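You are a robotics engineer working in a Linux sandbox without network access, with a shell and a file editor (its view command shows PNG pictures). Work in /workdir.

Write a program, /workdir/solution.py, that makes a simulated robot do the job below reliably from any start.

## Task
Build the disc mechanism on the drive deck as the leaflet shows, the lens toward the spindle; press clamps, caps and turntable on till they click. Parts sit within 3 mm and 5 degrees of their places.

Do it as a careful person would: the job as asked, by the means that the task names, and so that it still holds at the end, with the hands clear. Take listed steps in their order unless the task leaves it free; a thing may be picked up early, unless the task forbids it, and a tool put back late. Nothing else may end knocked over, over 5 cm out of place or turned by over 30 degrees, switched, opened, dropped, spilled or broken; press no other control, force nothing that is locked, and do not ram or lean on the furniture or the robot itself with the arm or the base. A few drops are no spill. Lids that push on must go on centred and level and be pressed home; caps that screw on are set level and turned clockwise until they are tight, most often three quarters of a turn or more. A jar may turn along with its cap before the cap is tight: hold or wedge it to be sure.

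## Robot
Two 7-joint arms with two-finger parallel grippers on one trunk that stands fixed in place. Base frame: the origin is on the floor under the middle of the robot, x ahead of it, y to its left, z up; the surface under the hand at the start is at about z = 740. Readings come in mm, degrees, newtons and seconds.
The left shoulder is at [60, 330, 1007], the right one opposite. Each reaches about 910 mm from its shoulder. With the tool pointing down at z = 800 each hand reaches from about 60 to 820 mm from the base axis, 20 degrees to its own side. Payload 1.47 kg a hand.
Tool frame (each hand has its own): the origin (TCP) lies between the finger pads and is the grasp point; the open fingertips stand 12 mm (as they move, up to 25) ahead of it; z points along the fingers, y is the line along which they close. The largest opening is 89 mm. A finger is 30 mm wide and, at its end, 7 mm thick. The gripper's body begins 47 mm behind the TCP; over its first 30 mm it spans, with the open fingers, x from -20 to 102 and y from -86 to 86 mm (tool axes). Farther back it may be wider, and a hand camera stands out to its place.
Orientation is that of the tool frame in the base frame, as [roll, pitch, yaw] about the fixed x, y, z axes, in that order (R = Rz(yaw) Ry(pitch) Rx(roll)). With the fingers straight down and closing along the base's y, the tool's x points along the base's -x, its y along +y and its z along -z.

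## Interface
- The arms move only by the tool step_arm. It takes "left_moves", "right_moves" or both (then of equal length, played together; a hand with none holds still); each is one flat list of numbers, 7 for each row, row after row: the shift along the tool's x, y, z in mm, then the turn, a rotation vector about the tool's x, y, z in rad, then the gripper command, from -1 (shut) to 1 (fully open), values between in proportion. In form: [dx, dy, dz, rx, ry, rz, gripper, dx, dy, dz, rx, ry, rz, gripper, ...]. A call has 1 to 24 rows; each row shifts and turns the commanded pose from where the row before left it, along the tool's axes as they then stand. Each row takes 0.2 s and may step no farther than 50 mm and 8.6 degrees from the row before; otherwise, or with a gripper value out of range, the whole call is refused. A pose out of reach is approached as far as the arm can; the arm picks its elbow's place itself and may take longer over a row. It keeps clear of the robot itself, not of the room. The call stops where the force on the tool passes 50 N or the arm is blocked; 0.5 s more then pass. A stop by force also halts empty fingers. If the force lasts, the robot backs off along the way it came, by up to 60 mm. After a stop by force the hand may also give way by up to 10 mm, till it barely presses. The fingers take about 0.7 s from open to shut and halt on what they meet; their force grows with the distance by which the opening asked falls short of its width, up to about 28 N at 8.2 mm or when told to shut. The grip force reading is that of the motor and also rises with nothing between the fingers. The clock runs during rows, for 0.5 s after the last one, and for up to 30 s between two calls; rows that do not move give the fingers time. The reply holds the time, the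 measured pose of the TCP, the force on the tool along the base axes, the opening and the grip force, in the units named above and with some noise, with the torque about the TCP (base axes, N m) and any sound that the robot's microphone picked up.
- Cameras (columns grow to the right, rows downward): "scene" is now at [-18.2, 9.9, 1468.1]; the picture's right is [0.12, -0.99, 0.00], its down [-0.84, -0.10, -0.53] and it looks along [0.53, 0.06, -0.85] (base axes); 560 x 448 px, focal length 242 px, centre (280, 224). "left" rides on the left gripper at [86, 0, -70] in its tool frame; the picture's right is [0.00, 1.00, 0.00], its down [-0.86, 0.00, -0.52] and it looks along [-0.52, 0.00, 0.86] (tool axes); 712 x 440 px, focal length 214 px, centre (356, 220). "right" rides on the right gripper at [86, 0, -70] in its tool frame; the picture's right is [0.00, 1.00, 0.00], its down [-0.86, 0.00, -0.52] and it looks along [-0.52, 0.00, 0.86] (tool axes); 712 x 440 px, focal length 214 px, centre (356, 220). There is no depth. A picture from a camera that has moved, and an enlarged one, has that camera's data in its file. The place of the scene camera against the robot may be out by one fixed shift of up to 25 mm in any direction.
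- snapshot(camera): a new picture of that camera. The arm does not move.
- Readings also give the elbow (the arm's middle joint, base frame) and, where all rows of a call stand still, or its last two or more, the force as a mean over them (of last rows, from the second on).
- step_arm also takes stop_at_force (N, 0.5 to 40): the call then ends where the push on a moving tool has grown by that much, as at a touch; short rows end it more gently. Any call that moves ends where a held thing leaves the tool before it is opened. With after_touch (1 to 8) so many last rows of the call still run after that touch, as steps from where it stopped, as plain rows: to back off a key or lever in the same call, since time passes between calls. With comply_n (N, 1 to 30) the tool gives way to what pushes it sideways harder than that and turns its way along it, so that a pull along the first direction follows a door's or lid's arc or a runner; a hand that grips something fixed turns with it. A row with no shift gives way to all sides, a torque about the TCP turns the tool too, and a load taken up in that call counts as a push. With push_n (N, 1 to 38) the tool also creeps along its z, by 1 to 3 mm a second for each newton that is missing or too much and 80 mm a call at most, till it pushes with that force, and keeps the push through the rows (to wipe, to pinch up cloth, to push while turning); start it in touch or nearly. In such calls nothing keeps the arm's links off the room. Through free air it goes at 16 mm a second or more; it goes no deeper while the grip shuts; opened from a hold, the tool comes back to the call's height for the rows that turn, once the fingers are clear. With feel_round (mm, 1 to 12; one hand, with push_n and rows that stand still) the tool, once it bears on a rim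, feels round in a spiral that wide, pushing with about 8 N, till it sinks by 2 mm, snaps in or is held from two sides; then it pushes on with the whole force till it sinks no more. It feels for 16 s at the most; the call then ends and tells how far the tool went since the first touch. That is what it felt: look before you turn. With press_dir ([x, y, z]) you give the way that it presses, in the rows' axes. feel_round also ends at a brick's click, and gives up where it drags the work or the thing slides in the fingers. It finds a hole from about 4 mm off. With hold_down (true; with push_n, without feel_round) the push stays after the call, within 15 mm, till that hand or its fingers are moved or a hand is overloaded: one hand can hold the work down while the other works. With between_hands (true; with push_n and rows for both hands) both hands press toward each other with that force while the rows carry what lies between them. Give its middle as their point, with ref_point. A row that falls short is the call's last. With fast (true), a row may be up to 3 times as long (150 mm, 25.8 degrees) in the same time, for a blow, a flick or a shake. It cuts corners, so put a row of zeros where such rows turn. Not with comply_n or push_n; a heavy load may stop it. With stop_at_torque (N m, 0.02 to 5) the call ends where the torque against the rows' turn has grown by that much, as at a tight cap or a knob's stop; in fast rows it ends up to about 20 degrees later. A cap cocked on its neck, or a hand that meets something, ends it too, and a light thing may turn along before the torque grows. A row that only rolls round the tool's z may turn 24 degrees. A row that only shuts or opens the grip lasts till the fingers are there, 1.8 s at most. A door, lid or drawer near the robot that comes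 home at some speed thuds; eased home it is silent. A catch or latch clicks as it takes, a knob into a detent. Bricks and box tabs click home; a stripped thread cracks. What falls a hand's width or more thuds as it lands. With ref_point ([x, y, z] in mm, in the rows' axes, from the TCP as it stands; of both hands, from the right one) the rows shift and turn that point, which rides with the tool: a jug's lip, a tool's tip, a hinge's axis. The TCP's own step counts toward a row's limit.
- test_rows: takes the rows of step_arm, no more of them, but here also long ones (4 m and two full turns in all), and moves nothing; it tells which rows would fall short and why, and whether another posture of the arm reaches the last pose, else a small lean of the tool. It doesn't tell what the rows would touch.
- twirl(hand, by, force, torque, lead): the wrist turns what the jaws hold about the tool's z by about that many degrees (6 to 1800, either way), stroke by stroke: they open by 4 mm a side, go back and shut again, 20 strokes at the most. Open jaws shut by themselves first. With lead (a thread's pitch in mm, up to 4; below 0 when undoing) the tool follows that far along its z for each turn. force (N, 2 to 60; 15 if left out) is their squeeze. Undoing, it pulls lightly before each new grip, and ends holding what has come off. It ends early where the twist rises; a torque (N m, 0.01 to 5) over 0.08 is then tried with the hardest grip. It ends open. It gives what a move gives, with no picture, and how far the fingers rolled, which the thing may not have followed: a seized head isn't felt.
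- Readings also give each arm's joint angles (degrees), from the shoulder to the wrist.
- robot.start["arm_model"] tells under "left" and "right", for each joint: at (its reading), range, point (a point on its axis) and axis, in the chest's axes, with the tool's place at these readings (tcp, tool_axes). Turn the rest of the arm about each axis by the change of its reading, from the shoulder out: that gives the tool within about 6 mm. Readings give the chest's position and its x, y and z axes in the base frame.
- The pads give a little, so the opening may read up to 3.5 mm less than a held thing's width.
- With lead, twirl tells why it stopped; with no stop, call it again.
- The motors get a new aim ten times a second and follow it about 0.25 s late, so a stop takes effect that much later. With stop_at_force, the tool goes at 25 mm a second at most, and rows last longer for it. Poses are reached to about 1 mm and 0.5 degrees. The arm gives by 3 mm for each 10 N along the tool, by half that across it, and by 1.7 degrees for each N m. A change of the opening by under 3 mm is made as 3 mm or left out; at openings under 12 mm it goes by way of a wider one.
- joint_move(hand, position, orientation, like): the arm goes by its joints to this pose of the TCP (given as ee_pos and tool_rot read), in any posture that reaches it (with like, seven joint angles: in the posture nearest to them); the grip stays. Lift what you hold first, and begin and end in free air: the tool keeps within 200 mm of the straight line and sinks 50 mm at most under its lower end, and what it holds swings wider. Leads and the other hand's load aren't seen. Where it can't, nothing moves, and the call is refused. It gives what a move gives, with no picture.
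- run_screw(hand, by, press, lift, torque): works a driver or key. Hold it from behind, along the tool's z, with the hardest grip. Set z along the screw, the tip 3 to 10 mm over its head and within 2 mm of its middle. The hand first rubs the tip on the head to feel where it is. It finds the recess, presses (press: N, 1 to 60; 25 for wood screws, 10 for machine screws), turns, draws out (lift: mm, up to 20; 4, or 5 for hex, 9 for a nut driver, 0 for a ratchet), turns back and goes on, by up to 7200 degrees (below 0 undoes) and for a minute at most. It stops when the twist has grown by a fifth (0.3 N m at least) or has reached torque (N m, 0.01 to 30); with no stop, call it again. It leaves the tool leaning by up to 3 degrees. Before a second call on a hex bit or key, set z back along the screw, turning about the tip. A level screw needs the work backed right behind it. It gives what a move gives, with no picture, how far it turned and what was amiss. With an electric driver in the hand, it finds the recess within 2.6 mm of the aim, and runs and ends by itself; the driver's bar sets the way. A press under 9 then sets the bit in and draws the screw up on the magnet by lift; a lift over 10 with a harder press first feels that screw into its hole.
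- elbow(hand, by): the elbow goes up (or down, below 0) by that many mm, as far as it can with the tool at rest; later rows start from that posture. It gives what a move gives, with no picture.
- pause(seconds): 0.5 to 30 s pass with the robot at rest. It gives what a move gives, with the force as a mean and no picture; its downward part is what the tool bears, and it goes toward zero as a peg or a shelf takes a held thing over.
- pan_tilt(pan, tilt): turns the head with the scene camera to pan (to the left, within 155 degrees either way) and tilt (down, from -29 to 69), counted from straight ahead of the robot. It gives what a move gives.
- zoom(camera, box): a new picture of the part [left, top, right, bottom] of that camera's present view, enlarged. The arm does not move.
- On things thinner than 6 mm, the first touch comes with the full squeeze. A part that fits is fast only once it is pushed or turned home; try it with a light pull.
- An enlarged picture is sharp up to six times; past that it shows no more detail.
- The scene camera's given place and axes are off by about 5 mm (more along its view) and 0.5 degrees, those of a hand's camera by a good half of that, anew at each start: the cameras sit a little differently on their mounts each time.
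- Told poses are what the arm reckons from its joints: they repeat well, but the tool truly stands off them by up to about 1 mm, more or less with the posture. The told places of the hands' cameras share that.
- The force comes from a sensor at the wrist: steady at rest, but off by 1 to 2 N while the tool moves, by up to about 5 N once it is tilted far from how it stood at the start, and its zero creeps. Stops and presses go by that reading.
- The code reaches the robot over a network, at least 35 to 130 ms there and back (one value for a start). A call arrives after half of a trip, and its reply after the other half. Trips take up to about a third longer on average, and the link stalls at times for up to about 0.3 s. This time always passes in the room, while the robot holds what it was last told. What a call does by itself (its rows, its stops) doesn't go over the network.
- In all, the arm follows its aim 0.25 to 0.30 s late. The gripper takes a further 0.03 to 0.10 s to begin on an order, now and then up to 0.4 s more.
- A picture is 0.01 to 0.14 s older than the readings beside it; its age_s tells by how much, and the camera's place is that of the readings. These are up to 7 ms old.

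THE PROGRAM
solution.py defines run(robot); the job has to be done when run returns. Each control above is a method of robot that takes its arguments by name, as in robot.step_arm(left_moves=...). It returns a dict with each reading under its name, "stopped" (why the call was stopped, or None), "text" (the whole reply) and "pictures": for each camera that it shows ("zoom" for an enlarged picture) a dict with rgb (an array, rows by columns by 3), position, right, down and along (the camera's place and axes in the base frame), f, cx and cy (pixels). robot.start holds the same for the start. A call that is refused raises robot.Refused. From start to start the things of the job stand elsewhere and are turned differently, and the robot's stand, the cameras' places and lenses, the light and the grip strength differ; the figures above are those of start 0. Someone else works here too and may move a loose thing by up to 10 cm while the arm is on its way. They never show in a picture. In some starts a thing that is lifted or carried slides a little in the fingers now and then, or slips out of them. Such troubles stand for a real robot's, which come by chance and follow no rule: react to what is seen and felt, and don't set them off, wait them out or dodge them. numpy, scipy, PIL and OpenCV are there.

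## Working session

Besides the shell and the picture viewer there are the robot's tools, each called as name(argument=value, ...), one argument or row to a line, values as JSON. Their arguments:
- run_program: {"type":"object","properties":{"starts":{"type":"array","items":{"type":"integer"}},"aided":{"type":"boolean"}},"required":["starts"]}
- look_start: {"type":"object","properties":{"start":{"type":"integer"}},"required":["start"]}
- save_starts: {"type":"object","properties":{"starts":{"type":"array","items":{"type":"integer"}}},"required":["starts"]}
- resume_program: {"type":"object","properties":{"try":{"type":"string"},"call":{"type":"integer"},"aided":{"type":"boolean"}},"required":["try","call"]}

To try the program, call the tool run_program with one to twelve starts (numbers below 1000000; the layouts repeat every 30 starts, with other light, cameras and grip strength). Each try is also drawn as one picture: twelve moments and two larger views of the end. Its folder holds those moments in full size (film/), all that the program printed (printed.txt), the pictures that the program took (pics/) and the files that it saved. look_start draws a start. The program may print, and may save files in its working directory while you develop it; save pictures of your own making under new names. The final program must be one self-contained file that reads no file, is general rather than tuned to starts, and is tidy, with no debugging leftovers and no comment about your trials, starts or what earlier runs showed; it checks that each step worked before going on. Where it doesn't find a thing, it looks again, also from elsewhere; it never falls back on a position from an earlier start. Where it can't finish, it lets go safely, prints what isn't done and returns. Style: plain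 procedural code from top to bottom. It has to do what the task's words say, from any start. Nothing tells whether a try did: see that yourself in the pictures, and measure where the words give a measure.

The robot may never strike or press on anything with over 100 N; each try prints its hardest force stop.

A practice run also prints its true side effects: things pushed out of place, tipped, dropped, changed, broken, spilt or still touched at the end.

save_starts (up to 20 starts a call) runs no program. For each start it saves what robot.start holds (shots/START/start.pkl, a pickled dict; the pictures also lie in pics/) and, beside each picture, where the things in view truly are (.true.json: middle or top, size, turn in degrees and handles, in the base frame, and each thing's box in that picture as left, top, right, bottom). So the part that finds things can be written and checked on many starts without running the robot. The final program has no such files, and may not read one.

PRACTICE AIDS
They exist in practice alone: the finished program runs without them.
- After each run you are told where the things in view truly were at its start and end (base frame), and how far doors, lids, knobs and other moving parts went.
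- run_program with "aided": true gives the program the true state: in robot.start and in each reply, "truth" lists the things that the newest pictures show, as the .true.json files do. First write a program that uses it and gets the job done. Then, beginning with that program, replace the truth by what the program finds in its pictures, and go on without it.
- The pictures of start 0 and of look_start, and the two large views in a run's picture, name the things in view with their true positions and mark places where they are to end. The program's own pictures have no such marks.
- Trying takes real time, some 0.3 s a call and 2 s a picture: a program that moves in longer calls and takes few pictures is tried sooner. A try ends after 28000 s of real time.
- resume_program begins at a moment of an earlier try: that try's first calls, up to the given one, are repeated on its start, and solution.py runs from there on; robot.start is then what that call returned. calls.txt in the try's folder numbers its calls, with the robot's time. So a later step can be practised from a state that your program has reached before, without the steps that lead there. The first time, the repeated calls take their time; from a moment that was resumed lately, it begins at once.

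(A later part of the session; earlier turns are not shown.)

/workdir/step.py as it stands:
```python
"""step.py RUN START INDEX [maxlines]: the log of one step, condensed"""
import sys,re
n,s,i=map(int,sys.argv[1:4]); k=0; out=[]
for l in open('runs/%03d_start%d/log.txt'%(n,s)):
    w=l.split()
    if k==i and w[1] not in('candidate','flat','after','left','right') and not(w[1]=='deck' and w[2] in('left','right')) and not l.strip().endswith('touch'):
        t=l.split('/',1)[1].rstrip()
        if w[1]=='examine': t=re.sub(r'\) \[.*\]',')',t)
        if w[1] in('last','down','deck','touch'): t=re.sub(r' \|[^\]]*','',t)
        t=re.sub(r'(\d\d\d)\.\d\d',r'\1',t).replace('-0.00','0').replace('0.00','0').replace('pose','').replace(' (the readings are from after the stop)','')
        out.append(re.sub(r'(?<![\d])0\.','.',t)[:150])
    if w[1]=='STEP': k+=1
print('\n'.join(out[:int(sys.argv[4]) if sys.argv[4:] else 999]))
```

```bash
cd /workdir && cat src/h_plan.py src/devtail.py build.py lint.py
```

```text
# ---------------------------------------------------------------- choosing grips

def finger_room(tool, gaps, but):
    """The room that the fingers have at these openings, at the pose and on the way in to it."""
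    points = np.vstack([finger_points(gap) for gap in gaps])
    points = place(tool, np.vstack([points, *[finger_points(max(gaps))[::2] - back * Z for back in (14, 30)]]))
    return room_for(points, things(but), 6), over_ground(points)


def strain(hand, tool, but):
    """How awkward the pose is for the arm; inf where it has no room or cannot reach."""
    if not within_reach(hand, tool, but) or not within_reach(hand, raised(tool @ shift(z=-25), 30), but):
        return np.inf
    joints = posture(hand, tool)
    return abs(joints[6]) / 150 + abs(joints[4]) / 40 + max(0, 55 - joints[3]) / 8


def over_origin(height, width, aside, pitch):
    """The tool over the origin, moved aside and pitched about its lower corner, which is at this height."""
    corner = -15 * np.sign(pitch)
    return shift(aside, 0, height) @ DOWN @ shift(x=corner) @ turn(Y, pitch) @ shift(-corner, 0, -tip_ahead(width))


def upright_grips(kind):
    """The grips from above, each with the tool's pose in the part's frame; pitched ones reach nearer and farther."""
    upright, step = (turn(Y, -90), 3) if kind == 'rail' else (np.eye(4), 5)
    grips = []
    for rank, (width, height, yaws) in enumerate(HOLDS[kind]):
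        ways = [(aside, 0) for aside in (np.arange(2.5, 44, 2.5) if width == RAIL_WIDTH else (4, 7.5, 11.5))]
        if rank == 0 and kind != 'rail':
            ways += [(8, -10), (10, -20)]
        ways = [(0, 0)] + [(side * aside, side * pitch) for aside, pitch in ways for side in (-1, 1)]
        grips += [SimpleNamespace(tool=upright @ turn(Z, degrees) @ over_origin(height, width, aside, pitch),
                                  width=width, cost=abs(aside) / 3 + abs(pitch) / 5 + step * rank)
                  for degrees in yaws for aside, pitch in ways]
    return grips


def crossings(kind, frame):
    """Where fingers can close across a part that lies anyhow: direction, width and height along its axis."""
    if kind == 'rail':
        found = [(frame[:3, 2], RAIL_LENGTH, 0)]
    elif kind == 'clamp':
        found = [(frame[:3, 1], 50, 2), (frame[:3, 1], 12, 9), (frame[:3, 2], 14, 7), (frame[:3, 0], 9, 5)]
    elif kind == 'pickup':
        found = [(frame[:3, 0], 28, 9), (frame[:3, 1], 52, 10)]
    else:
        widest, hold = max(SHAPES[kind].cones, key=lambda cone: cone[2] + cone[4]), HOLDS[kind][0]
        places = [(2 * widest[2], (widest[3] + widest[5]) / 2)] + [(hold[0], hold[1] + 5)] * int(hold[0] < 2 * widest[2])
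        on_end = abs(frame[2, 2]) > 0.99
        across = frame[:3, 0] if on_end else unit(np.cross(frame[:3, 2], Z))
        found = [(turn(frame[:3, 2], degrees)[:3, :3] @ across, *spot)
                 for degrees in range(0, 180, 30 if on_end else 180) for spot in places]
    return [(side * across, width, height) for across, width, height in found for side in (-1, 1) if abs(across[2]) < 0.5]


def deepest(tool, width, obstacles, margin):
    """How far, up to 7 mm, the fingers can go on from this pose and stay this much over the ground."""
    fingers, depth = np.vstack([finger_points(width)[::3], finger_points(width + 5)]), 7
    while depth > 0:
        points = place(tool @ shift(z=depth), fingers)
        lack = -over_ground(points - margin * Z)
        lack = lack if lack > 0 else 1 - room_for(place(tool @ shift(z=depth), finger_points(width + 5)), obstacles, 2)
        if lack <= 0:
            break
        depth -= max(lack, 0.3)
    return depth


def righting_grips(part, frame):
    """Grips across a part that leans or lies on its side or head, such that tilting the tool stands it up."""
    kind, grips = part.kind, []
    obstacles = [(SHAPES[kind], frame)] + things(part)
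    for across, width, height in crossings(kind, frame):
        forward = unit(np.cross(across, -Z))
        above = pose(place(frame, height * Z), np.column_stack([forward, across, np.cross(forward, across)]))
        for pitch, aside in [(0, 13.5), (0, -13.5), (15, 11.5), *product((0, -15, -30), (11.5, 8, 0, -8, -11.5))]:
            tool = above @ turn(Y, pitch) @ shift(aside, 0, -tip_ahead(width))
            depth = deepest(tool, width, obstacles, 0.3 if kind == 'rail' else 1.2)
            if depth > (1 if kind == 'rail' else 2):
                grip = SimpleNamespace(tool=inverse(frame) @ tool @ shift(z=depth), width=width)
                grip.cost = (setting_down(kind, inverse(grip.tool), width)[0] + 4 / depth
                             + (abs(aside) / 8 if kind != 'clamp' else 20 / width) + 4 * (abs(aside) > 12))
                grips.append(grip)
    return grips


def setting_down(kind, held, width):
    """How to set down a part that is held in this pose, as nearly upright as the hand can tilt without dropping it.

    Gives the cost of the tilt and drop that are left, and the tool's pose over a spot at the origin.
    """
    points, found = place(held, SHAPES[kind].points), []
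    for pitch in range(-30, 61, 5):
        tool = DOWN @ turn(Y, pitch)
        up = tool[2, :3]
        lowest_finger, lowest_part = (finger_points(width) @ up).min(), (points @ up).min()
        tilt = abs(angle(held[:3, 2], up) - 90 * (kind == 'rail'))
        found.append((tilt / 5 + 1.5 * max(0, lowest_part - lowest_finger) + abs(pitch) / 200,
                      shift(*-middle_of(kind, tool @ held)[:2], -min(lowest_finger, lowest_part)) @ tool))
    return min(found, key=lambda entry: entry[0])


def seat_poses(kind, seat):
    """All the poses in which the part is home, in the deck's frame."""
    yaws = {'pickup': [0], 'rail': [0, 180], 'clamp': [0, 180]}.get(kind, ALL_ROUND)
    return [pose(seat[:3, 3]) @ turn(Z, degrees) @ pose(axes=seat[:3, :3]) for degrees in yaws]


def release_pose(home, width):
    """Where the part is let go: fingers on a rail's ends have to stay over the stops of its grooves."""
    return raised(home, 4.2 if width == RAIL_LENGTH else 0)


def release_gap(width):
    return max(width + 5, LEAST_GAP)


def drop_gap(width):
    return min(width + 12, FULL_GAP)


def best_seating(hand, part, seat, grip):
    """The cost of setting the part in with this grip, and the part's pose on the deck for that."""
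    found = []
    for home in seat_poses(part.kind, seat):
        key = (hand, *(home @ grip.tool)[:3].round(2).ravel())
        if key not in cell.seatings:
            tool = cell.deck @ release_pose(home, grip.width) @ grip.tool
            room = finger_room(tool, (grip.width, release_gap(grip.width)), part)[0]
            cell.seatings[key] = 6 / (room + 5 * (grip.width == RAIL_LENGTH)) + strain(hand, tool, part) if room > 0.4 else np.inf
        found.append((cell.seatings[key], home))
    return min(found, key=lambda entry: entry[0])


def best_taking(hand, part, tool, width):
    """The cost of taking the part with the tool in this pose, and the opening to come down with."""
    found = []
    for spare in (12, 8, 5):
        opening = min(max(width + spare, LEAST_GAP), FULL_GAP)
        room, height = finger_room(tool, (width, opening), part)
        if room > 0.8 and height > {RAIL_WIDTH: -0.9, RAIL_LENGTH: -0.2}.get(width, 0.3):
            found.append((8 / room + (16 / spare if width > 4 else spare / 4), opening))
    if not found:
        return np.inf, None
    return min(found)[0] + strain(hand, tool, part), min(found)[1]


def past_trouble(part, hand, tool):
    """The cost that earlier failures lay on this hand, and on grips like this one."""
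    return sum(1.5 + 3 * (angle(tool[:3, 1], failed[:3, 1]) < 25) for failed_hand, failed in part.failed if failed_hand == hand)


def choose_grip(part, frame, seat):
    """The best way to take the part from this pose: straight to its seat, or else to set it down better first."""
    upright = [grip for grip in upright_grips(part.kind) if (frame @ grip.tool)[2, 2] < -0.75]
    best = SimpleNamespace(cost=np.inf)
    for direct in (True, False) if seat is not None else (False,):
        detour = 0 if direct else 12
        grips = upright + ([] if direct or best.cost < detour else righting_grips(part, frame))
        for grip, hand in product(sorted(grips, key=lambda grip: grip.cost), HANDS):
            tool = frame @ grip.tool
            cost = detour + grip.cost + cell.arms[hand].parked + past_trouble(part, hand, tool)
            if cost + 3.5 > best.cost or np.linalg.norm(from_shoulder(hand, tool[:3, 3])[:2]) > 820:
                continue
            seating, home = best_seating(hand, part, seat, grip) if direct else (1, None)
            taking, opening = best_taking(hand, part, tool, grip.width) if cost + seating + 2.5 < best.cost else (np.inf, None)
            if cost + seating + taking < best.cost:
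                best = SimpleNamespace(cost=cost + seating + taking, hand=hand, tool=grip.tool, width=grip.width,
                                       opening=opening, home=home)
    return best if best.cost < np.inf else None


def free_spots(hand, part, held, width):
    """Poses of the tool, each with its strain, that set the part down on free places of the mat, near and roomy ones first."""
    over_spot, tried = setting_down(part.kind, held, width)[1], []
    spots = place(cell.mat, np.mgrid[-130:131:10, -350:351:10, 0:1].reshape(3, -1).T)
    room = np.min([distances(model, place(inverse(frame), spots + 5 * Z)) for model, frame in things(part)], axis=0)
    for index in np.argsort(np.linalg.norm(spots - part.frame[:3, 3], axis=1) - 10 * np.minimum(room, 60)):
        if room[index] > SHAPES[part.kind].radius + 6 and all(np.linalg.norm(spots[index] - spot) > 35 for spot in tried):
            tried.append(spots[index])
            tools = [pose(spots[index]) @ turn(Z, degrees) @ over_spot for degrees in ALL_ROUND]
            rated = [(strain(hand, tool, part), tool) for tool in tools if finger_room(tool, (width, drop_gap(width)), part)[0] > 4]
            rated = sorted((entry for entry in rated if entry[0] < np.inf), key=lambda entry: entry[0])
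            while rated:
                yield rated[0]
                rated = [entry for entry in rated if angle(entry[1][:3, 1], rated[0][1][:3, 1]) > 80]


def best_spots(hand, part, held, width, seat):
    """Poses of the tool that set the part down such that it is well taken again, the best first."""
    found, onward = [], {}
    for cost, tool in free_spots(hand, part, held, width):
        frame = landed(part.kind, tool @ held)
        key = tuple(frame[:3, 0 if part.kind in ('clamp', 'pickup') else 2:].round(1).ravel())
        if key not in onward:
            onward[key] = choose_grip(part, frame, seat)
        if onward[key]:
            found.append((cost + onward[key].cost, tool))
        if len(found) > 2 and min(entry[0] for entry in found) < 12 + len(onward):
            break
    return [tool for _, tool in sorted(found, key=lambda entry: entry[0])]


def landed(kind, frame):
    """Where a part that is let go in this pose should come to lie."""
    axis = frame[:3, 2]
    resting = aligning(axis, axis * (Z if abs(axis[2]) > 0.7 else 1 - Z)) @ frame
    return set_on(SHAPES[kind], unrolled(kind, resting), middle_of(kind, frame), MAT_Z)




import pickle as _pk, time as _tm, copy as _cp, os as _os
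_T0 = _tm.time(); _N = [0]
def _fmt(a):
    if isinstance(a, (float, np.floating)): return '%.2f' % a
    if isinstance(a, np.ndarray) and a.shape == (4, 4): return 'pose(%s z%s h%.1f)' % (_fmt(a[:3, 3]), _fmt(a[:3, 2]), heading(a))
    if isinstance(a, np.ndarray) and a.shape == (6,): return '[%s | %s]' % (' '.join('%.2f' % v for v in a[:3]), ' '.join('%.2f' % v for v in np.degrees(a[3:])))
    if isinstance(a, (np.ndarray, list, tuple)): return '[' + ' '.join(_fmt(v) for v in a) + ']'
    return str(a)
def note(*args):
    with open('log.txt', 'a') as f: f.write('%.0f/c%d/k%d ' % (_tm.time() - _T0, _CALLS[0], _N[0]) + ' '.join(_fmt(a) for a in args) + '\n')
def keep(tag, views, **extra):
    vs = [SimpleNamespace(**{**vars(v), 'blurred': {}, 'rgb': cv2.imencode('.jpg', v.rgb, [cv2.IMWRITE_JPEG_QUALITY, 96, cv2.IMWRITE_JPEG_SAMPLING_FACTOR, cv2.IMWRITE_JPEG_SAMPLING_FACTOR_444])[1]}) for v in views]
    state = {k: v for k, v in vars(cell).items() if k not in ('robot', 'reading')}
    state['reading'] = {k: v for k, v in cell.reading.items() if k != 'pictures'}
    _N[0] += 1
    _os.makedirs('keep', exist_ok=True)
    _pk.dump(dict(tag=tag, views=vs, state=state, call=_CALLS[0], **extra), open('keep/%03d_%s.pkl' % (_N[0], tag), 'wb'))
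class _Spy:
    """logs every call that stops or says something unusual"""
    def __init__(self, robot): self._r = robot; self.start = robot.start; self.Refused = robot.Refused
    def __getattr__(self, name):
        f = getattr(self._r, name)
        def call(**k):
            _CALLS[0] += 1
            try: r = f(**k)
            except self._r.Refused as e:
                note('  !refused', name, str(e)[:300]); raise
            if name not in ('zoom', 'snapshot'):
                extra = [l for l in r['text'].splitlines() if l.strip() and not l.startswith(('clock', 'left_', 'right_', 'chest', 'head pan', 'stops so far', 'stopped')) and 'joints allow' not in l]
                if r.get('stopped') or extra: note('  !call %d' % _CALLS[0], name, str(r.get('stopped')).split('; the commanded')[0].replace('the force on the tool changed by as much as was asked', 'touch'), ' / '.join(extra)[:400])
            if r.get('truth'): _TRUTH[:] = r['truth']
            return r
        return call
_CALLS = [0]; _TRUTH = []
_begin = begin
def begin(robot): _begin(_Spy(robot))
"""build.py [dev|final]: concatenate src into solution.py. note()/keep() lines are dev-only."""
import glob,sys,re
mode=sys.argv[1] if len(sys.argv)>1 else 'dev'
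s=''.join(open(f).read() for f in sorted(glob.glob('/workdir/src/[a-z]_*.py')))
if mode=='dev':
    s+=open('/workdir/src/devtail.py').read()
    for extra in sys.argv[2:]: s+='\n'+open(extra).read()
else:
    s=''.join(l for l in s.splitlines(True) if not re.match(r'\s*(note|keep)\(',l))
open('/workdir/solution.py','w').write(s)
compile(s,'solution.py','exec')
"""undefined and unused top-level names, long lines in solution.py"""
import ast,builtins,sys,re
src=open(sys.argv[1] if sys.argv[1:] else 'solution.py').read(); t=ast.parse(src)
bound=set(dir(builtins)); used={}
for n in ast.walk(t):
    if isinstance(n,(ast.FunctionDef,ast.ClassDef)): bound.add(n.name)
    elif isinstance(n,ast.arg): bound.add(n.arg)
    elif isinstance(n,ast.alias): bound.add((n.asname or n.name).split('.')[0])
    elif isinstance(n,ast.ExceptHandler): bound.add(n.name)
    elif isinstance(n,ast.Name):
        if isinstance(n.ctx,ast.Store): bound.add(n.id)
        else: used[n.id]=n.lineno
print('undefined',{k:v for k,v in used.items() if k not in bound})
top=[n.name for n in t.body if isinstance(n,ast.FunctionDef)]+[x.id for n in t.body if isinstance(n,ast.Assign) for g in n.targets for x in ast.walk(g) if isinstance(x,ast.Name)]
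print('unused',[k for k in top if k not in used]); print('longest',max(map(len,src.splitlines())),'lines',len(src.splitlines()))
```

```bash
cd /workdir && cat src/f_look.py; cat summ.py
```

```text
# ---------------------------------------------------------------- looking

HAND_EYE = pose((86, 0, -70), np.array([[0, 1, 0], [-0.856, 0, -0.517], [-0.517, 0, 0.856]]).T)
PICTURE, FOCAL = np.array([712, 440]), 214


def hand_view(hand, picture):
    arm = cell.arms[hand]
    own = shape(finger_solids(finger_gap(hand) - 1) + HAND_BODY[:2], (), 20)
    view = make_view(picture, arm.mount, [(own, tool_pose(hand))])
    view.hand, view.tool = hand, tool_pose(hand)
    return view


def look(hand, point, reach):
    """An enlarged picture of what lies within reach mm of the point."""
    local = place(inverse(tool_pose(hand) @ HAND_EYE), point)
    depth = max(local[2], 20)
    half = np.clip(reach * FOCAL * np.linalg.norm(local) / depth ** 2, 37, 219) * PICTURE / PICTURE[1]
    centre = np.clip(PICTURE / 2 + FOCAL * local[:2] / depth, half, PICTURE - half)
    corners = [int(round(value)) for value in (*(centre - half), *(centre + half))]
    return hand_view(hand, cell.robot.zoom(camera=hand, box=corners)['pictures']['zoom'])


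def from_above(view, point, reach, scale):
    """The view as if the camera looked straight down: a square round the point, with scale pixels a mm."""
    half = int(reach * scale)
    eye = view.camera[:3, 3]
    level = SimpleNamespace(camera=pose(eye, np.diag([1.0, -1, -1])), f=scale * (eye[2] - point[2]), blurred={},
                            centre=half - scale * (point - eye)[:2] * [1, -1], blockers=[], hand=view.hand)
    ticks = np.arange(-half, half + 1) / scale
    ground = point + np.stack(np.meshgrid(ticks, -ticks, [0]), -1)[:, :, 0]
    level.rgb = sample(view, project(view, ground)[0], 0.4 * view.f / np.linalg.norm(point - eye) / scale)
    coarse = ground[::4, ::4]
    seen = in_sight(view, coarse.reshape(-1, 3)).reshape(coarse.shape[:2])
    level.seen = np.kron(ndimage.minimum_filter(seen, 3), np.ones((4, 4)))[:len(ticks), :len(ticks)] > 0
    return level


def charted(view, point, reach, scale=1.0, haze=25, deck_borders=()):
    """The view from above, with maps of each paint and of its edges in twelve directions.

    The mat's borders and those given of the deck are left out, and haze weakens the edges among dark things.
    """
    level = from_above(view, point, reach, scale)
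    smooth = cv2.GaussianBlur(level.rgb, (0, 0), 0.5)
    dx, dy = cv2.Sobel(smooth, -1, 1, 0) / 4, cv2.Sobel(smooth, -1, 0, 1) / 4
    xx, xy, yy = (dx * dx).sum(2), (dx * dy).sum(2), (dy * dy).sum(2)
    across = 0.5 * np.arctan2(2 * xy, xx - yy)
    contrast = (xx + yy) / (smooth.mean(2) + haze) ** 2
    strength = level.seen * contrast / (contrast + 0.15 ** 2)
    for frame, (a, b, width) in [*product([cell.mat], MAT_BORDERS), *product([cell.deck], deck_borders)]:
        ends = project(level, place(frame, [a, b]))[0]
        border = cv2.line(np.zeros_like(across), *ends.round().astype(int).tolist(), 1, int(width * scale))
        strength *= 1 - border * (np.cos(across - np.arctan2(*(ends[1] - ends[0])[::-1])) ** 2 < 0.07)
    level.edges = np.array([cv2.GaussianBlur(strength * (np.sin(across - direction) ** 8 - 0.27) / 0.73, (0, 0), 0.6)
                            for direction in np.radians(range(0, 180, 15), dtype=np.float32)])
    telling = np.array([{'steel': 0.15, 'white': 0.6}.get(paint, 1) for paint in PAINTS], np.float32)
    level.paints = level.seen * paint_maps(level.rgb, cell.arms[view.hand].white) * telling[:, None, None]
    return level


def paint_maps(rgb, white):
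    """For each paint, how well the colours match it, from -1 to 1."""
    light = np.log((rgb + 8) / (white + 8)).astype(np.float32)
    tones = (light[..., 0] - light[..., 1], light[..., 1] - light[..., 2], light.max(-1))
    maps = []
    for ranges in PAINTS.values():
        outside = [np.maximum(low - tone, tone - high) / soft for tone, (low, high), soft in zip(tones, ranges, (0.03, 0.04, 0.1))]
        maps.append(1 - np.clip(np.max(outside, axis=0), 0, 2))
    return np.array(maps)


def painted_points(model, eye):
    """Points evenly all over what the eye sees of the model's paint, and which paint each shows."""
    across = aligning(Z, unit(model.middle - eye))[:3, :2]
    grid = np.mgrid[-1:1:15j, -1:1:15j].reshape(2, -1).T
    rays = model.middle - eye + model.radius * grid @ across.T
    hits = cast(model, eye, rays)
    paints = model.paints[hits.argmin(1)]
    met = np.isfinite(hits.min(1)) & (paints >= 0)
    return eye + rays[met] * hits.min(1)[met, None], paints[met]


def summed(maps, layers, pixels, half):
    """The sum of the maps at the pixels, each in its layer, for every shift of them by up to half."""
    corners = np.round(pixels).astype(int) - half
    inside = ((corners >= 0) & (corners < len(maps[0]) - 2 * half)).all(1)
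    windows = np.lib.stride_tricks.sliding_window_view(maps, (2 * half + 1, 2 * half + 1), (1, 2))
    return windows[layers[inside], corners[inside, 1], corners[inside, 0]].sum(0)


def slide(levels, model, frame, reach):
    """Slide the model over the charted views by up to reach mm. Gives the best score and its pose."""
    scale = np.mean([level.f / project(level, place(frame, model.middle))[1] for level in levels])
    half, score = int(reach * scale), 0
    for level in levels:
        eye = place(inverse(frame), level.camera[:3, 3])
        edges = visible_edges(model, eye)
        pixels = project(level, place(frame, edges[:, :3]))[0]
        along = project(level, place(frame, edges[:, :3] + edges[:, 3:]))[0] - pixels
        directions = np.round(np.degrees(np.arctan2(along[:, 1], along[:, 0])) / 15).astype(int) % 12
        apart = np.unique(pixels // 2.5 @ [1, 4096], return_index=True)[1]
        evidence = summed(level.edges, directions[apart], pixels[apart], half)
        if model is SHAPES['rail']:  # a line that runs on past both ends is something else
            onward = np.diff(project(level, place(frame, [-15 * Z, 15 * Z]))[0], axis=0)
            ends = [(side, apart[side * edges[apart, 2] > 12]) for side in (-1, 1)]
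            past = [summed(level.edges, directions[end], pixels[end] + side * onward, half) for side, end in ends]
            evidence -= 2.5 * ndimage.maximum_filter(np.maximum(*past), 4).clip(0)
        points, paints = painted_points(model, eye)
        colour = summed(level.paints, paints, project(level, place(frame, points))[0], half)
        score = score + evidence / np.sqrt(len(apart)) + 0.4 * colour / np.sqrt(max(len(paints), 1))
    row, column = np.unravel_index(score.argmax(), score.shape)
    return score.max() / len(levels), shift((column - half) / scale, (half - row) / scale) @ frame


def best_slide(levels, model, frames, reach):
    return max((slide(levels, model, frame, reach) for frame in frames), key=lambda found: found[0])


def best_rectangle(views, test, centre, reach, size, headings, scale):
    """The level rectangle of this size, near the centre, that best marks off what passes the test."""
    evidence = 0
    for view in views:
        level = from_above(view, centre, reach + max(size) / 2, scale)
        ticks = (np.arange(len(level.rgb)) - len(level.rgb) // 2) / scale
        ground = centre + np.stack(np.meshgrid(ticks, -ticks, [0]), -1)[:, :, 0]
        evidence = evidence + (level.seen * test(level.rgb, ground)).astype(np.float32)
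    half = int((np.hypot(*size) / 2 + 20) * scale)
    ticks = np.arange(-half, half + 1) / scale
    grid = np.stack(np.meshgrid(ticks, -ticks, [0]), -1)[:, :, 0]
    found = []
    for degrees in headings:
        outside = (np.abs(place(turn(Z, -degrees), grid)[..., :2]) - np.array(size) / 2).max(2)
        kernel = np.where(outside < 0, 1, np.where(outside < 16, -1, 0)).astype(np.float32)
        score = cv2.filter2D(evidence, -1, kernel, borderType=cv2.BORDER_CONSTANT)
        found.append((score.max(), degrees, ground.reshape(-1, 3)[score.argmax()]))
    _, degrees, position = max(found, key=lambda entry: entry[0])
    return pose(position) @ turn(Z, degrees)


def greyish(rgb, brighter_than):
    return (np.ptp(rgb, axis=-1) < 0.27 * rgb.max(-1)) & (rgb.mean(-1) > brighter_than)


def lying_flat(frame, slack=30.0):
    """What is known of a thing that lies on the table at about this pose."""
    return frame, firmness((slack, slack, 0.02), (0.005, 0.005, 10))


def find_mat(views):
    """Find the mat, and take its grey as each camera's white."""
    frame = best_rectangle(views, lambda rgb, _: 2 * greyish(rgb, 80) - 1, np.array([500, 0, MAT_Z]), 260,
                           (320, 760), range(-30, 31), 0.25)
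    cell.mat, support = fit(views, MAT_TOP, frame, (10, 8, 6, 4, 3, 2, 2), lying_flat(frame))
    points = place(cell.mat, surface_points(box(-140, 140, -360, 360, 0, 0.1), 10))
    for hand in HANDS:
        colours = np.vstack([sample(v, project(v, points[in_sight(v, points)])[0][None], 1)[0] for v in views if v.hand == hand])
        cell.arms[hand].white = np.median(colours[greyish(colours, 80)], axis=0)
    return support > 0.3


def paper_only(view):
    """The view with the mat hidden, bright for paper and print and dark for the yellow table and wall."""
    tint = (cv2.blur(view.rgb, (3, 3)) + 8.0) / (cell.arms[view.hand].white + 8)
    paper = np.interp(tint[..., 2] / tint[..., 0], (0.6, 0.85), (100, 200))
    return SimpleNamespace(**{**vars(hiding(view, [(MAT_BLOCK, cell.mat)])), 'rgb': np.dstack([paper] * 3), 'blurred': {}})


def fit_leaflet(views, frame):
    cell.leaflet = fit([paper_only(view) for view in views], LEAFLET, frame, (10, 8, 6, 4, 3, 2, 2), lying_flat(frame, 5))[0]


def find_leaflet(views):
    """Find the sheet that leans behind the mat by its outline."""
    frames = [cell.mat @ shift(x, y, -3) @ turn(Z, degrees) @ turn(Y, LEAFLET_LEAN)
              for x, y, degrees in product(range(174, 240, 8), range(-200, 220, 10), range(-12, 13, 2))]
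    rings = [LEAFLET.middle + size * (LEAFLET.points[::3] - LEAFLET.middle) for size in (0.95, 1.05)]
    points, scores = np.array([place(frame, rings) for frame in frames]), 0
    for view in map(paper_only, views):
        seen = np.array([in_sight(view, both.reshape(-1, 3)).reshape(2, -1).all(0) for both in points])
        paper = sample(view, project(view, points)[0], 1)[..., 0]
        scores = scores + (seen * (paper[:, 0] - paper[:, 1])).sum(1)
    fit_leaflet(views, frames[scores.argmax()])


def find_deck(views):
    """Find the deck roughly; which way round it stands is left to a closer look."""
    def dark(rgb, ground):
        return (2 * (rgb.mean(-1) < 85) - 1) * (np.abs(place(inverse(cell.mat), ground)[..., 0]) < 190)
    put_deck(best_rectangle(views, dark, cell.mat[:3, 3] + 16 * Z, 260, (216, 136), range(0, 180, 3), 0.35))


def viewpoints(hand, point, height, back, but=None):
    """Reachable poses, from all sides, with the camera this high over the point and this far back from it."""
    poses = [pose(point) @ turn(Z, degrees) @ shift(86 - back, 0, height - 70) @ DOWN for degrees in range(0, 360, 30)]
    return [tool for tool in poses if within_reach(hand, tool, but)]


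def deck_in_views(views, frame, reaches=(2, 1.5, 1, 0.7, 0.5, 0.3, 0.2, 0.15)):
    """The deck's pose as these views of one hand show it, and how well they bear it out."""
    covers = [(SHAPES[part.kind], part.frame) for part in cell.parts if part.frame is not None]
    return fit([hiding(view, covers) for view in views], DECK, frame, reaches, (frame, firmness(4, 0.7)))


def refine_mount(hand):
    """Work out how the camera sits on the hand from all its sightings of the deck."""
    arm = cell.arms[hand]

    def misfit(values):
        mount = nudged(np.eye(4), values[:6])
        errors = [values[:6] / np.r_[[3.0] * 3, [0.006] * 3]]
        for camera, seen in arm.sightings:
            deck = nudged(cell.deck, np.r_[values[6:8], 0, 0, 0, values[8]])
            errors.append(offset(camera @ mount @ seen, deck) / np.r_[[0.4] * 3, [0.002] * 3])
        return np.concatenate(errors)

    values = least_squares(misfit, np.zeros(9), x_scale=np.r_[1, 1, 1, [0.003] * 3, 1, 1, 0.003], loss='soft_l1').x
    arm.mount = nudged(np.eye(4), values[:6])
    put_deck(nudged(cell.deck, np.r_[values[6:8], 0, 0, 0, values[8]]))


def put_deck(frame):
    """Take this pose, set flat on the mat, as the deck's; the parts in their seats go with it."""
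    cell.deck = shift(*frame[:2, 3], MAT_Z) @ turn(Z, heading(frame))
    for part in cell.parts:
        if part.seat is not None:
            part.frame = cell.deck @ part.seat


def study_deck(hand):
    """Look at the deck from several sides, to place it exactly and to calibrate the hand's camera."""
    arm = cell.arms[hand]
    middle = place(cell.deck, 20 * Z)
    stations = viewpoints(hand, middle, 190, 60)
    stations.sort(key=lambda tool: posture(hand, tool)[6])
    arm.sightings = []
    for index in sorted(set(np.linspace(0, len(stations) - 1, min(4, len(stations))).round().astype(int))):
        if not travel(hand, stations[index]):
            continue
        hold_still()
        level = charted(look(hand, middle, 150), middle, 190, 0.8)
        turns = range(-1, 2) if arm.sightings else [*range(-6, 7), *range(174, 187)]
        guesses = [raised(cell.deck @ turn(Z, degrees), z) for degrees in turns for z in range(-9, 10, 3)]
        rough = best_slide([level], DECK, guesses, 30)[1]
        views = [look(hand, place(rough, [x, 0, 25]), 75) for x in (-55, 55)]
        frame, support = deck_in_views(views, rough)
        note('deck', hand, support, offset(frame, cell.deck), offset(frame, rough))
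        if support > 0.5:
            put_deck(frame)
            arm.sightings.append((views[0].camera @ inverse(arm.mount), inverse(views[0].camera) @ frame))
            refine_mount(hand)
    return len(arm.sightings) >= 2


"""summ.py RUN [START..]: condensed log: one line per step, only anomalies in detail"""
import sys,glob,re
n=int(sys.argv[1])
for d in sorted(glob.glob('runs/%03d_start*'%n),key=lambda d:int(d.split('start')[1])):
    if sys.argv[2:] and d.split('start')[1] not in sys.argv[2:]: continue
    out=[];cur=''
    for l in open(d+'/log.txt'):
        w=l.split(); t=' '.join(w[1:])
        if w[1]=='STEP': out.append('%s:%s%s'%(w[2][:4],cur,'' if w[-1]=='True' else ' FAIL')); cur=''
        for k,c in [('examine','e'),('searched','S'),('no plan','N'),('no way','W'),('last look','l'),('gripped','g'),('touch','d'),('in hand','h'),('lowered','v'),('pressed','p'),('sits','s'),('LOST','LOST'),('!refused','R'),('tumbled','T'),('deck moved','M'),('nudge','U')]:
            if t.startswith(k): cur+=c
        if 'left the tool' in t: cur+='!'
        if 'passed its limit' in t or 'blocked' in t: cur+='FORCE'
        if 'heard' in t and 'snap' not in t: cur+='<%s>'%t.split('heard:')[1].strip()[:20]
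    print(d[5:],w[0],' '.join(out))
```

```bash
cd /workdir && cat sub.py && python3 step.py 25 49 14 70 | cut -c1-220
```

```text
def sub(f,a,b):
    s=open('/workdir/src/'+f).read(); assert s.count(a)==1,(f,s.count(a),a); open('/workdir/src/'+f,'w').write(s.replace(a,b))
def redo(f,name,new):
    """replace the top-level function `name` by the text"""
    import re
    s=open('/workdir/src/'+f).read(); i=s.index('def %s('%name); m=re.search(r'\n\n\n',s[i:]); j=i+m.end() if m else len(s)
    open('/workdir/src/'+f,'w').write(s[:i]+(new.strip('\n')+'\n\n\n' if new.strip() else '')+s[j:])
c686/k103 examine turntable 10.90 .54 .91 ([434 73.60 748] z[0 0 1.00] h.0) 0
c686/k103 plan left 4.00 26 True ([434 73.55 776] z[0 0 -1.00] h-30.0)
c690/k103 last look .86 [-.30 -.06 0]
c695/k104 down [-.43 -.29 -.30] [-.20 .40 0]
c697/k104 gripped 14.40 28.30 [-.20 .40 -.10] [-.43 -.69 0 | .14 .04 .10]
c703/k104 in hand [.80 .80] [.01 -.02 -.11 | 0 -.95 0]
c705/k105 deck .79 [-.34 -.34 .12]
c710/k106 lowered [.17 -1.27 9.13 | -.06 -.04 .10] [.30 .30 .20]
c711/k106   !call 711 step_arm None the left tool went since the first touch: [.4, .5, -.2]
c712/k106 felt [-.53 -.47 8.83 | -.33 -.28 .11]
c715/k106 in hand [.80 .80] [.04 .16 -.01 | 0 -.59 0]
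c717/k107 deck .79 [-.05 .13 .16]
c721/k108 set down ([591 -130 776] z[0 0 -1.00] h-45.0) [40.95 62.27 0 52.50 0 65.23 -4.06]
c725/k108 touch [.62 -.34 -.13] [-.30 .50 .10]
c737/k109 examine turntable 11.23 .61 .96 ([591 -130 748] z[0 0 1.00] h-.0) 0
c737/k109 plan right 4.01 26 True ([591 -131 776] z[0 0 -1.00] h15.0)
c741/k109 last look .85 [-.06 -.17 0]
c743/k110 down [.28 -.09 .30] [-.30 -.10 -.10]
c745/k110 gripped 14.40 27.70 [-.40 -.20 -.20] [.28 -.09 .40 | -.22 .04 .30]
c751/k110 in hand [.74 .74] [-.02 -.09 -.19 | 0 -1.44 0]
c753/k111 deck .68 [.38 .62 .02]
c758/k112 lowered [.21 .03 1.30 | -.15 .11 .03] [-1.00 -.50 3.80]
c759/k112 pressing [.30 -.10 -.20 | -.04 -.09 0] [-2.00 -1.70 7.60]
c760/k112 pressing [.40 -.10 -.30 | .07 -.35 -.01] [-3.00 -1.10 11.00]
c761/k112 pressing [.60 .30 -.60 | .16 -.39 .09] [-4.30 -2.10 14.50]
c762/k112 pressing [.50 .30 -.70 | .31 -.56 .09] [-3.40 -1.40 15.60]
c763/k112 pressing [.30 .30 -.70 | .27 -.65 -.01] [-2.30 -1.50 16.90]
c764/k112 pressing [.30 .30 -.70 | .27 -.65 -.01] [-2.50 -1.50 16.70]
c765/k112 pressing [.40 .30 -.80 | .37 -.69 -.01] [-2.80 -1.90 18.80]
c765/k112 pressed 18 813 [-2.80 -1.90 18.80] False
c778/k112 pressing [-.10 -.10 -.10 | .15 -.17 0] [.50 .40 3.40]
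c779/k112 pressing [.40 .10 -.20 | .05 -.13 0] [-2.50 -1.30 7.30]
c780/k112 pressing [.40 .10 -.40 | .11 -.26 0] [-2.80 -1.20 10.60]
c781/k112 pressing [.30 .10 -.50 | .07 -.35 -.10] [-2.70 -2.00 14.10]
c782/k112 pressing [.20 .40 -.30 | .07 -.35 -.10] [-4.00 -2.90 17.60]
c783/k112 pressing [.10 .30 -.40 | .22 -.52 -.10] [-4.00 -2.80 20.60]
c784/k112 pressing [.20 .40 -.50 | .18 -.61 -.10] [-4.70 -3.80 24.30]
c785/k112 pressing [.10 .30 -.60 | .33 -.78 -.10] [-4.90 -3.30 26.80]
c786/k112   !call 786 step_arm None heard: snap
c786/k112 pressing [-.20 0 -1.50 | .42 -.82 0] [-5.70 -3.00 28.70]
c786/k112 pressed 44 822 [-5.70 -3.00 28.70] True
c788/k112 STEP turntable True
```

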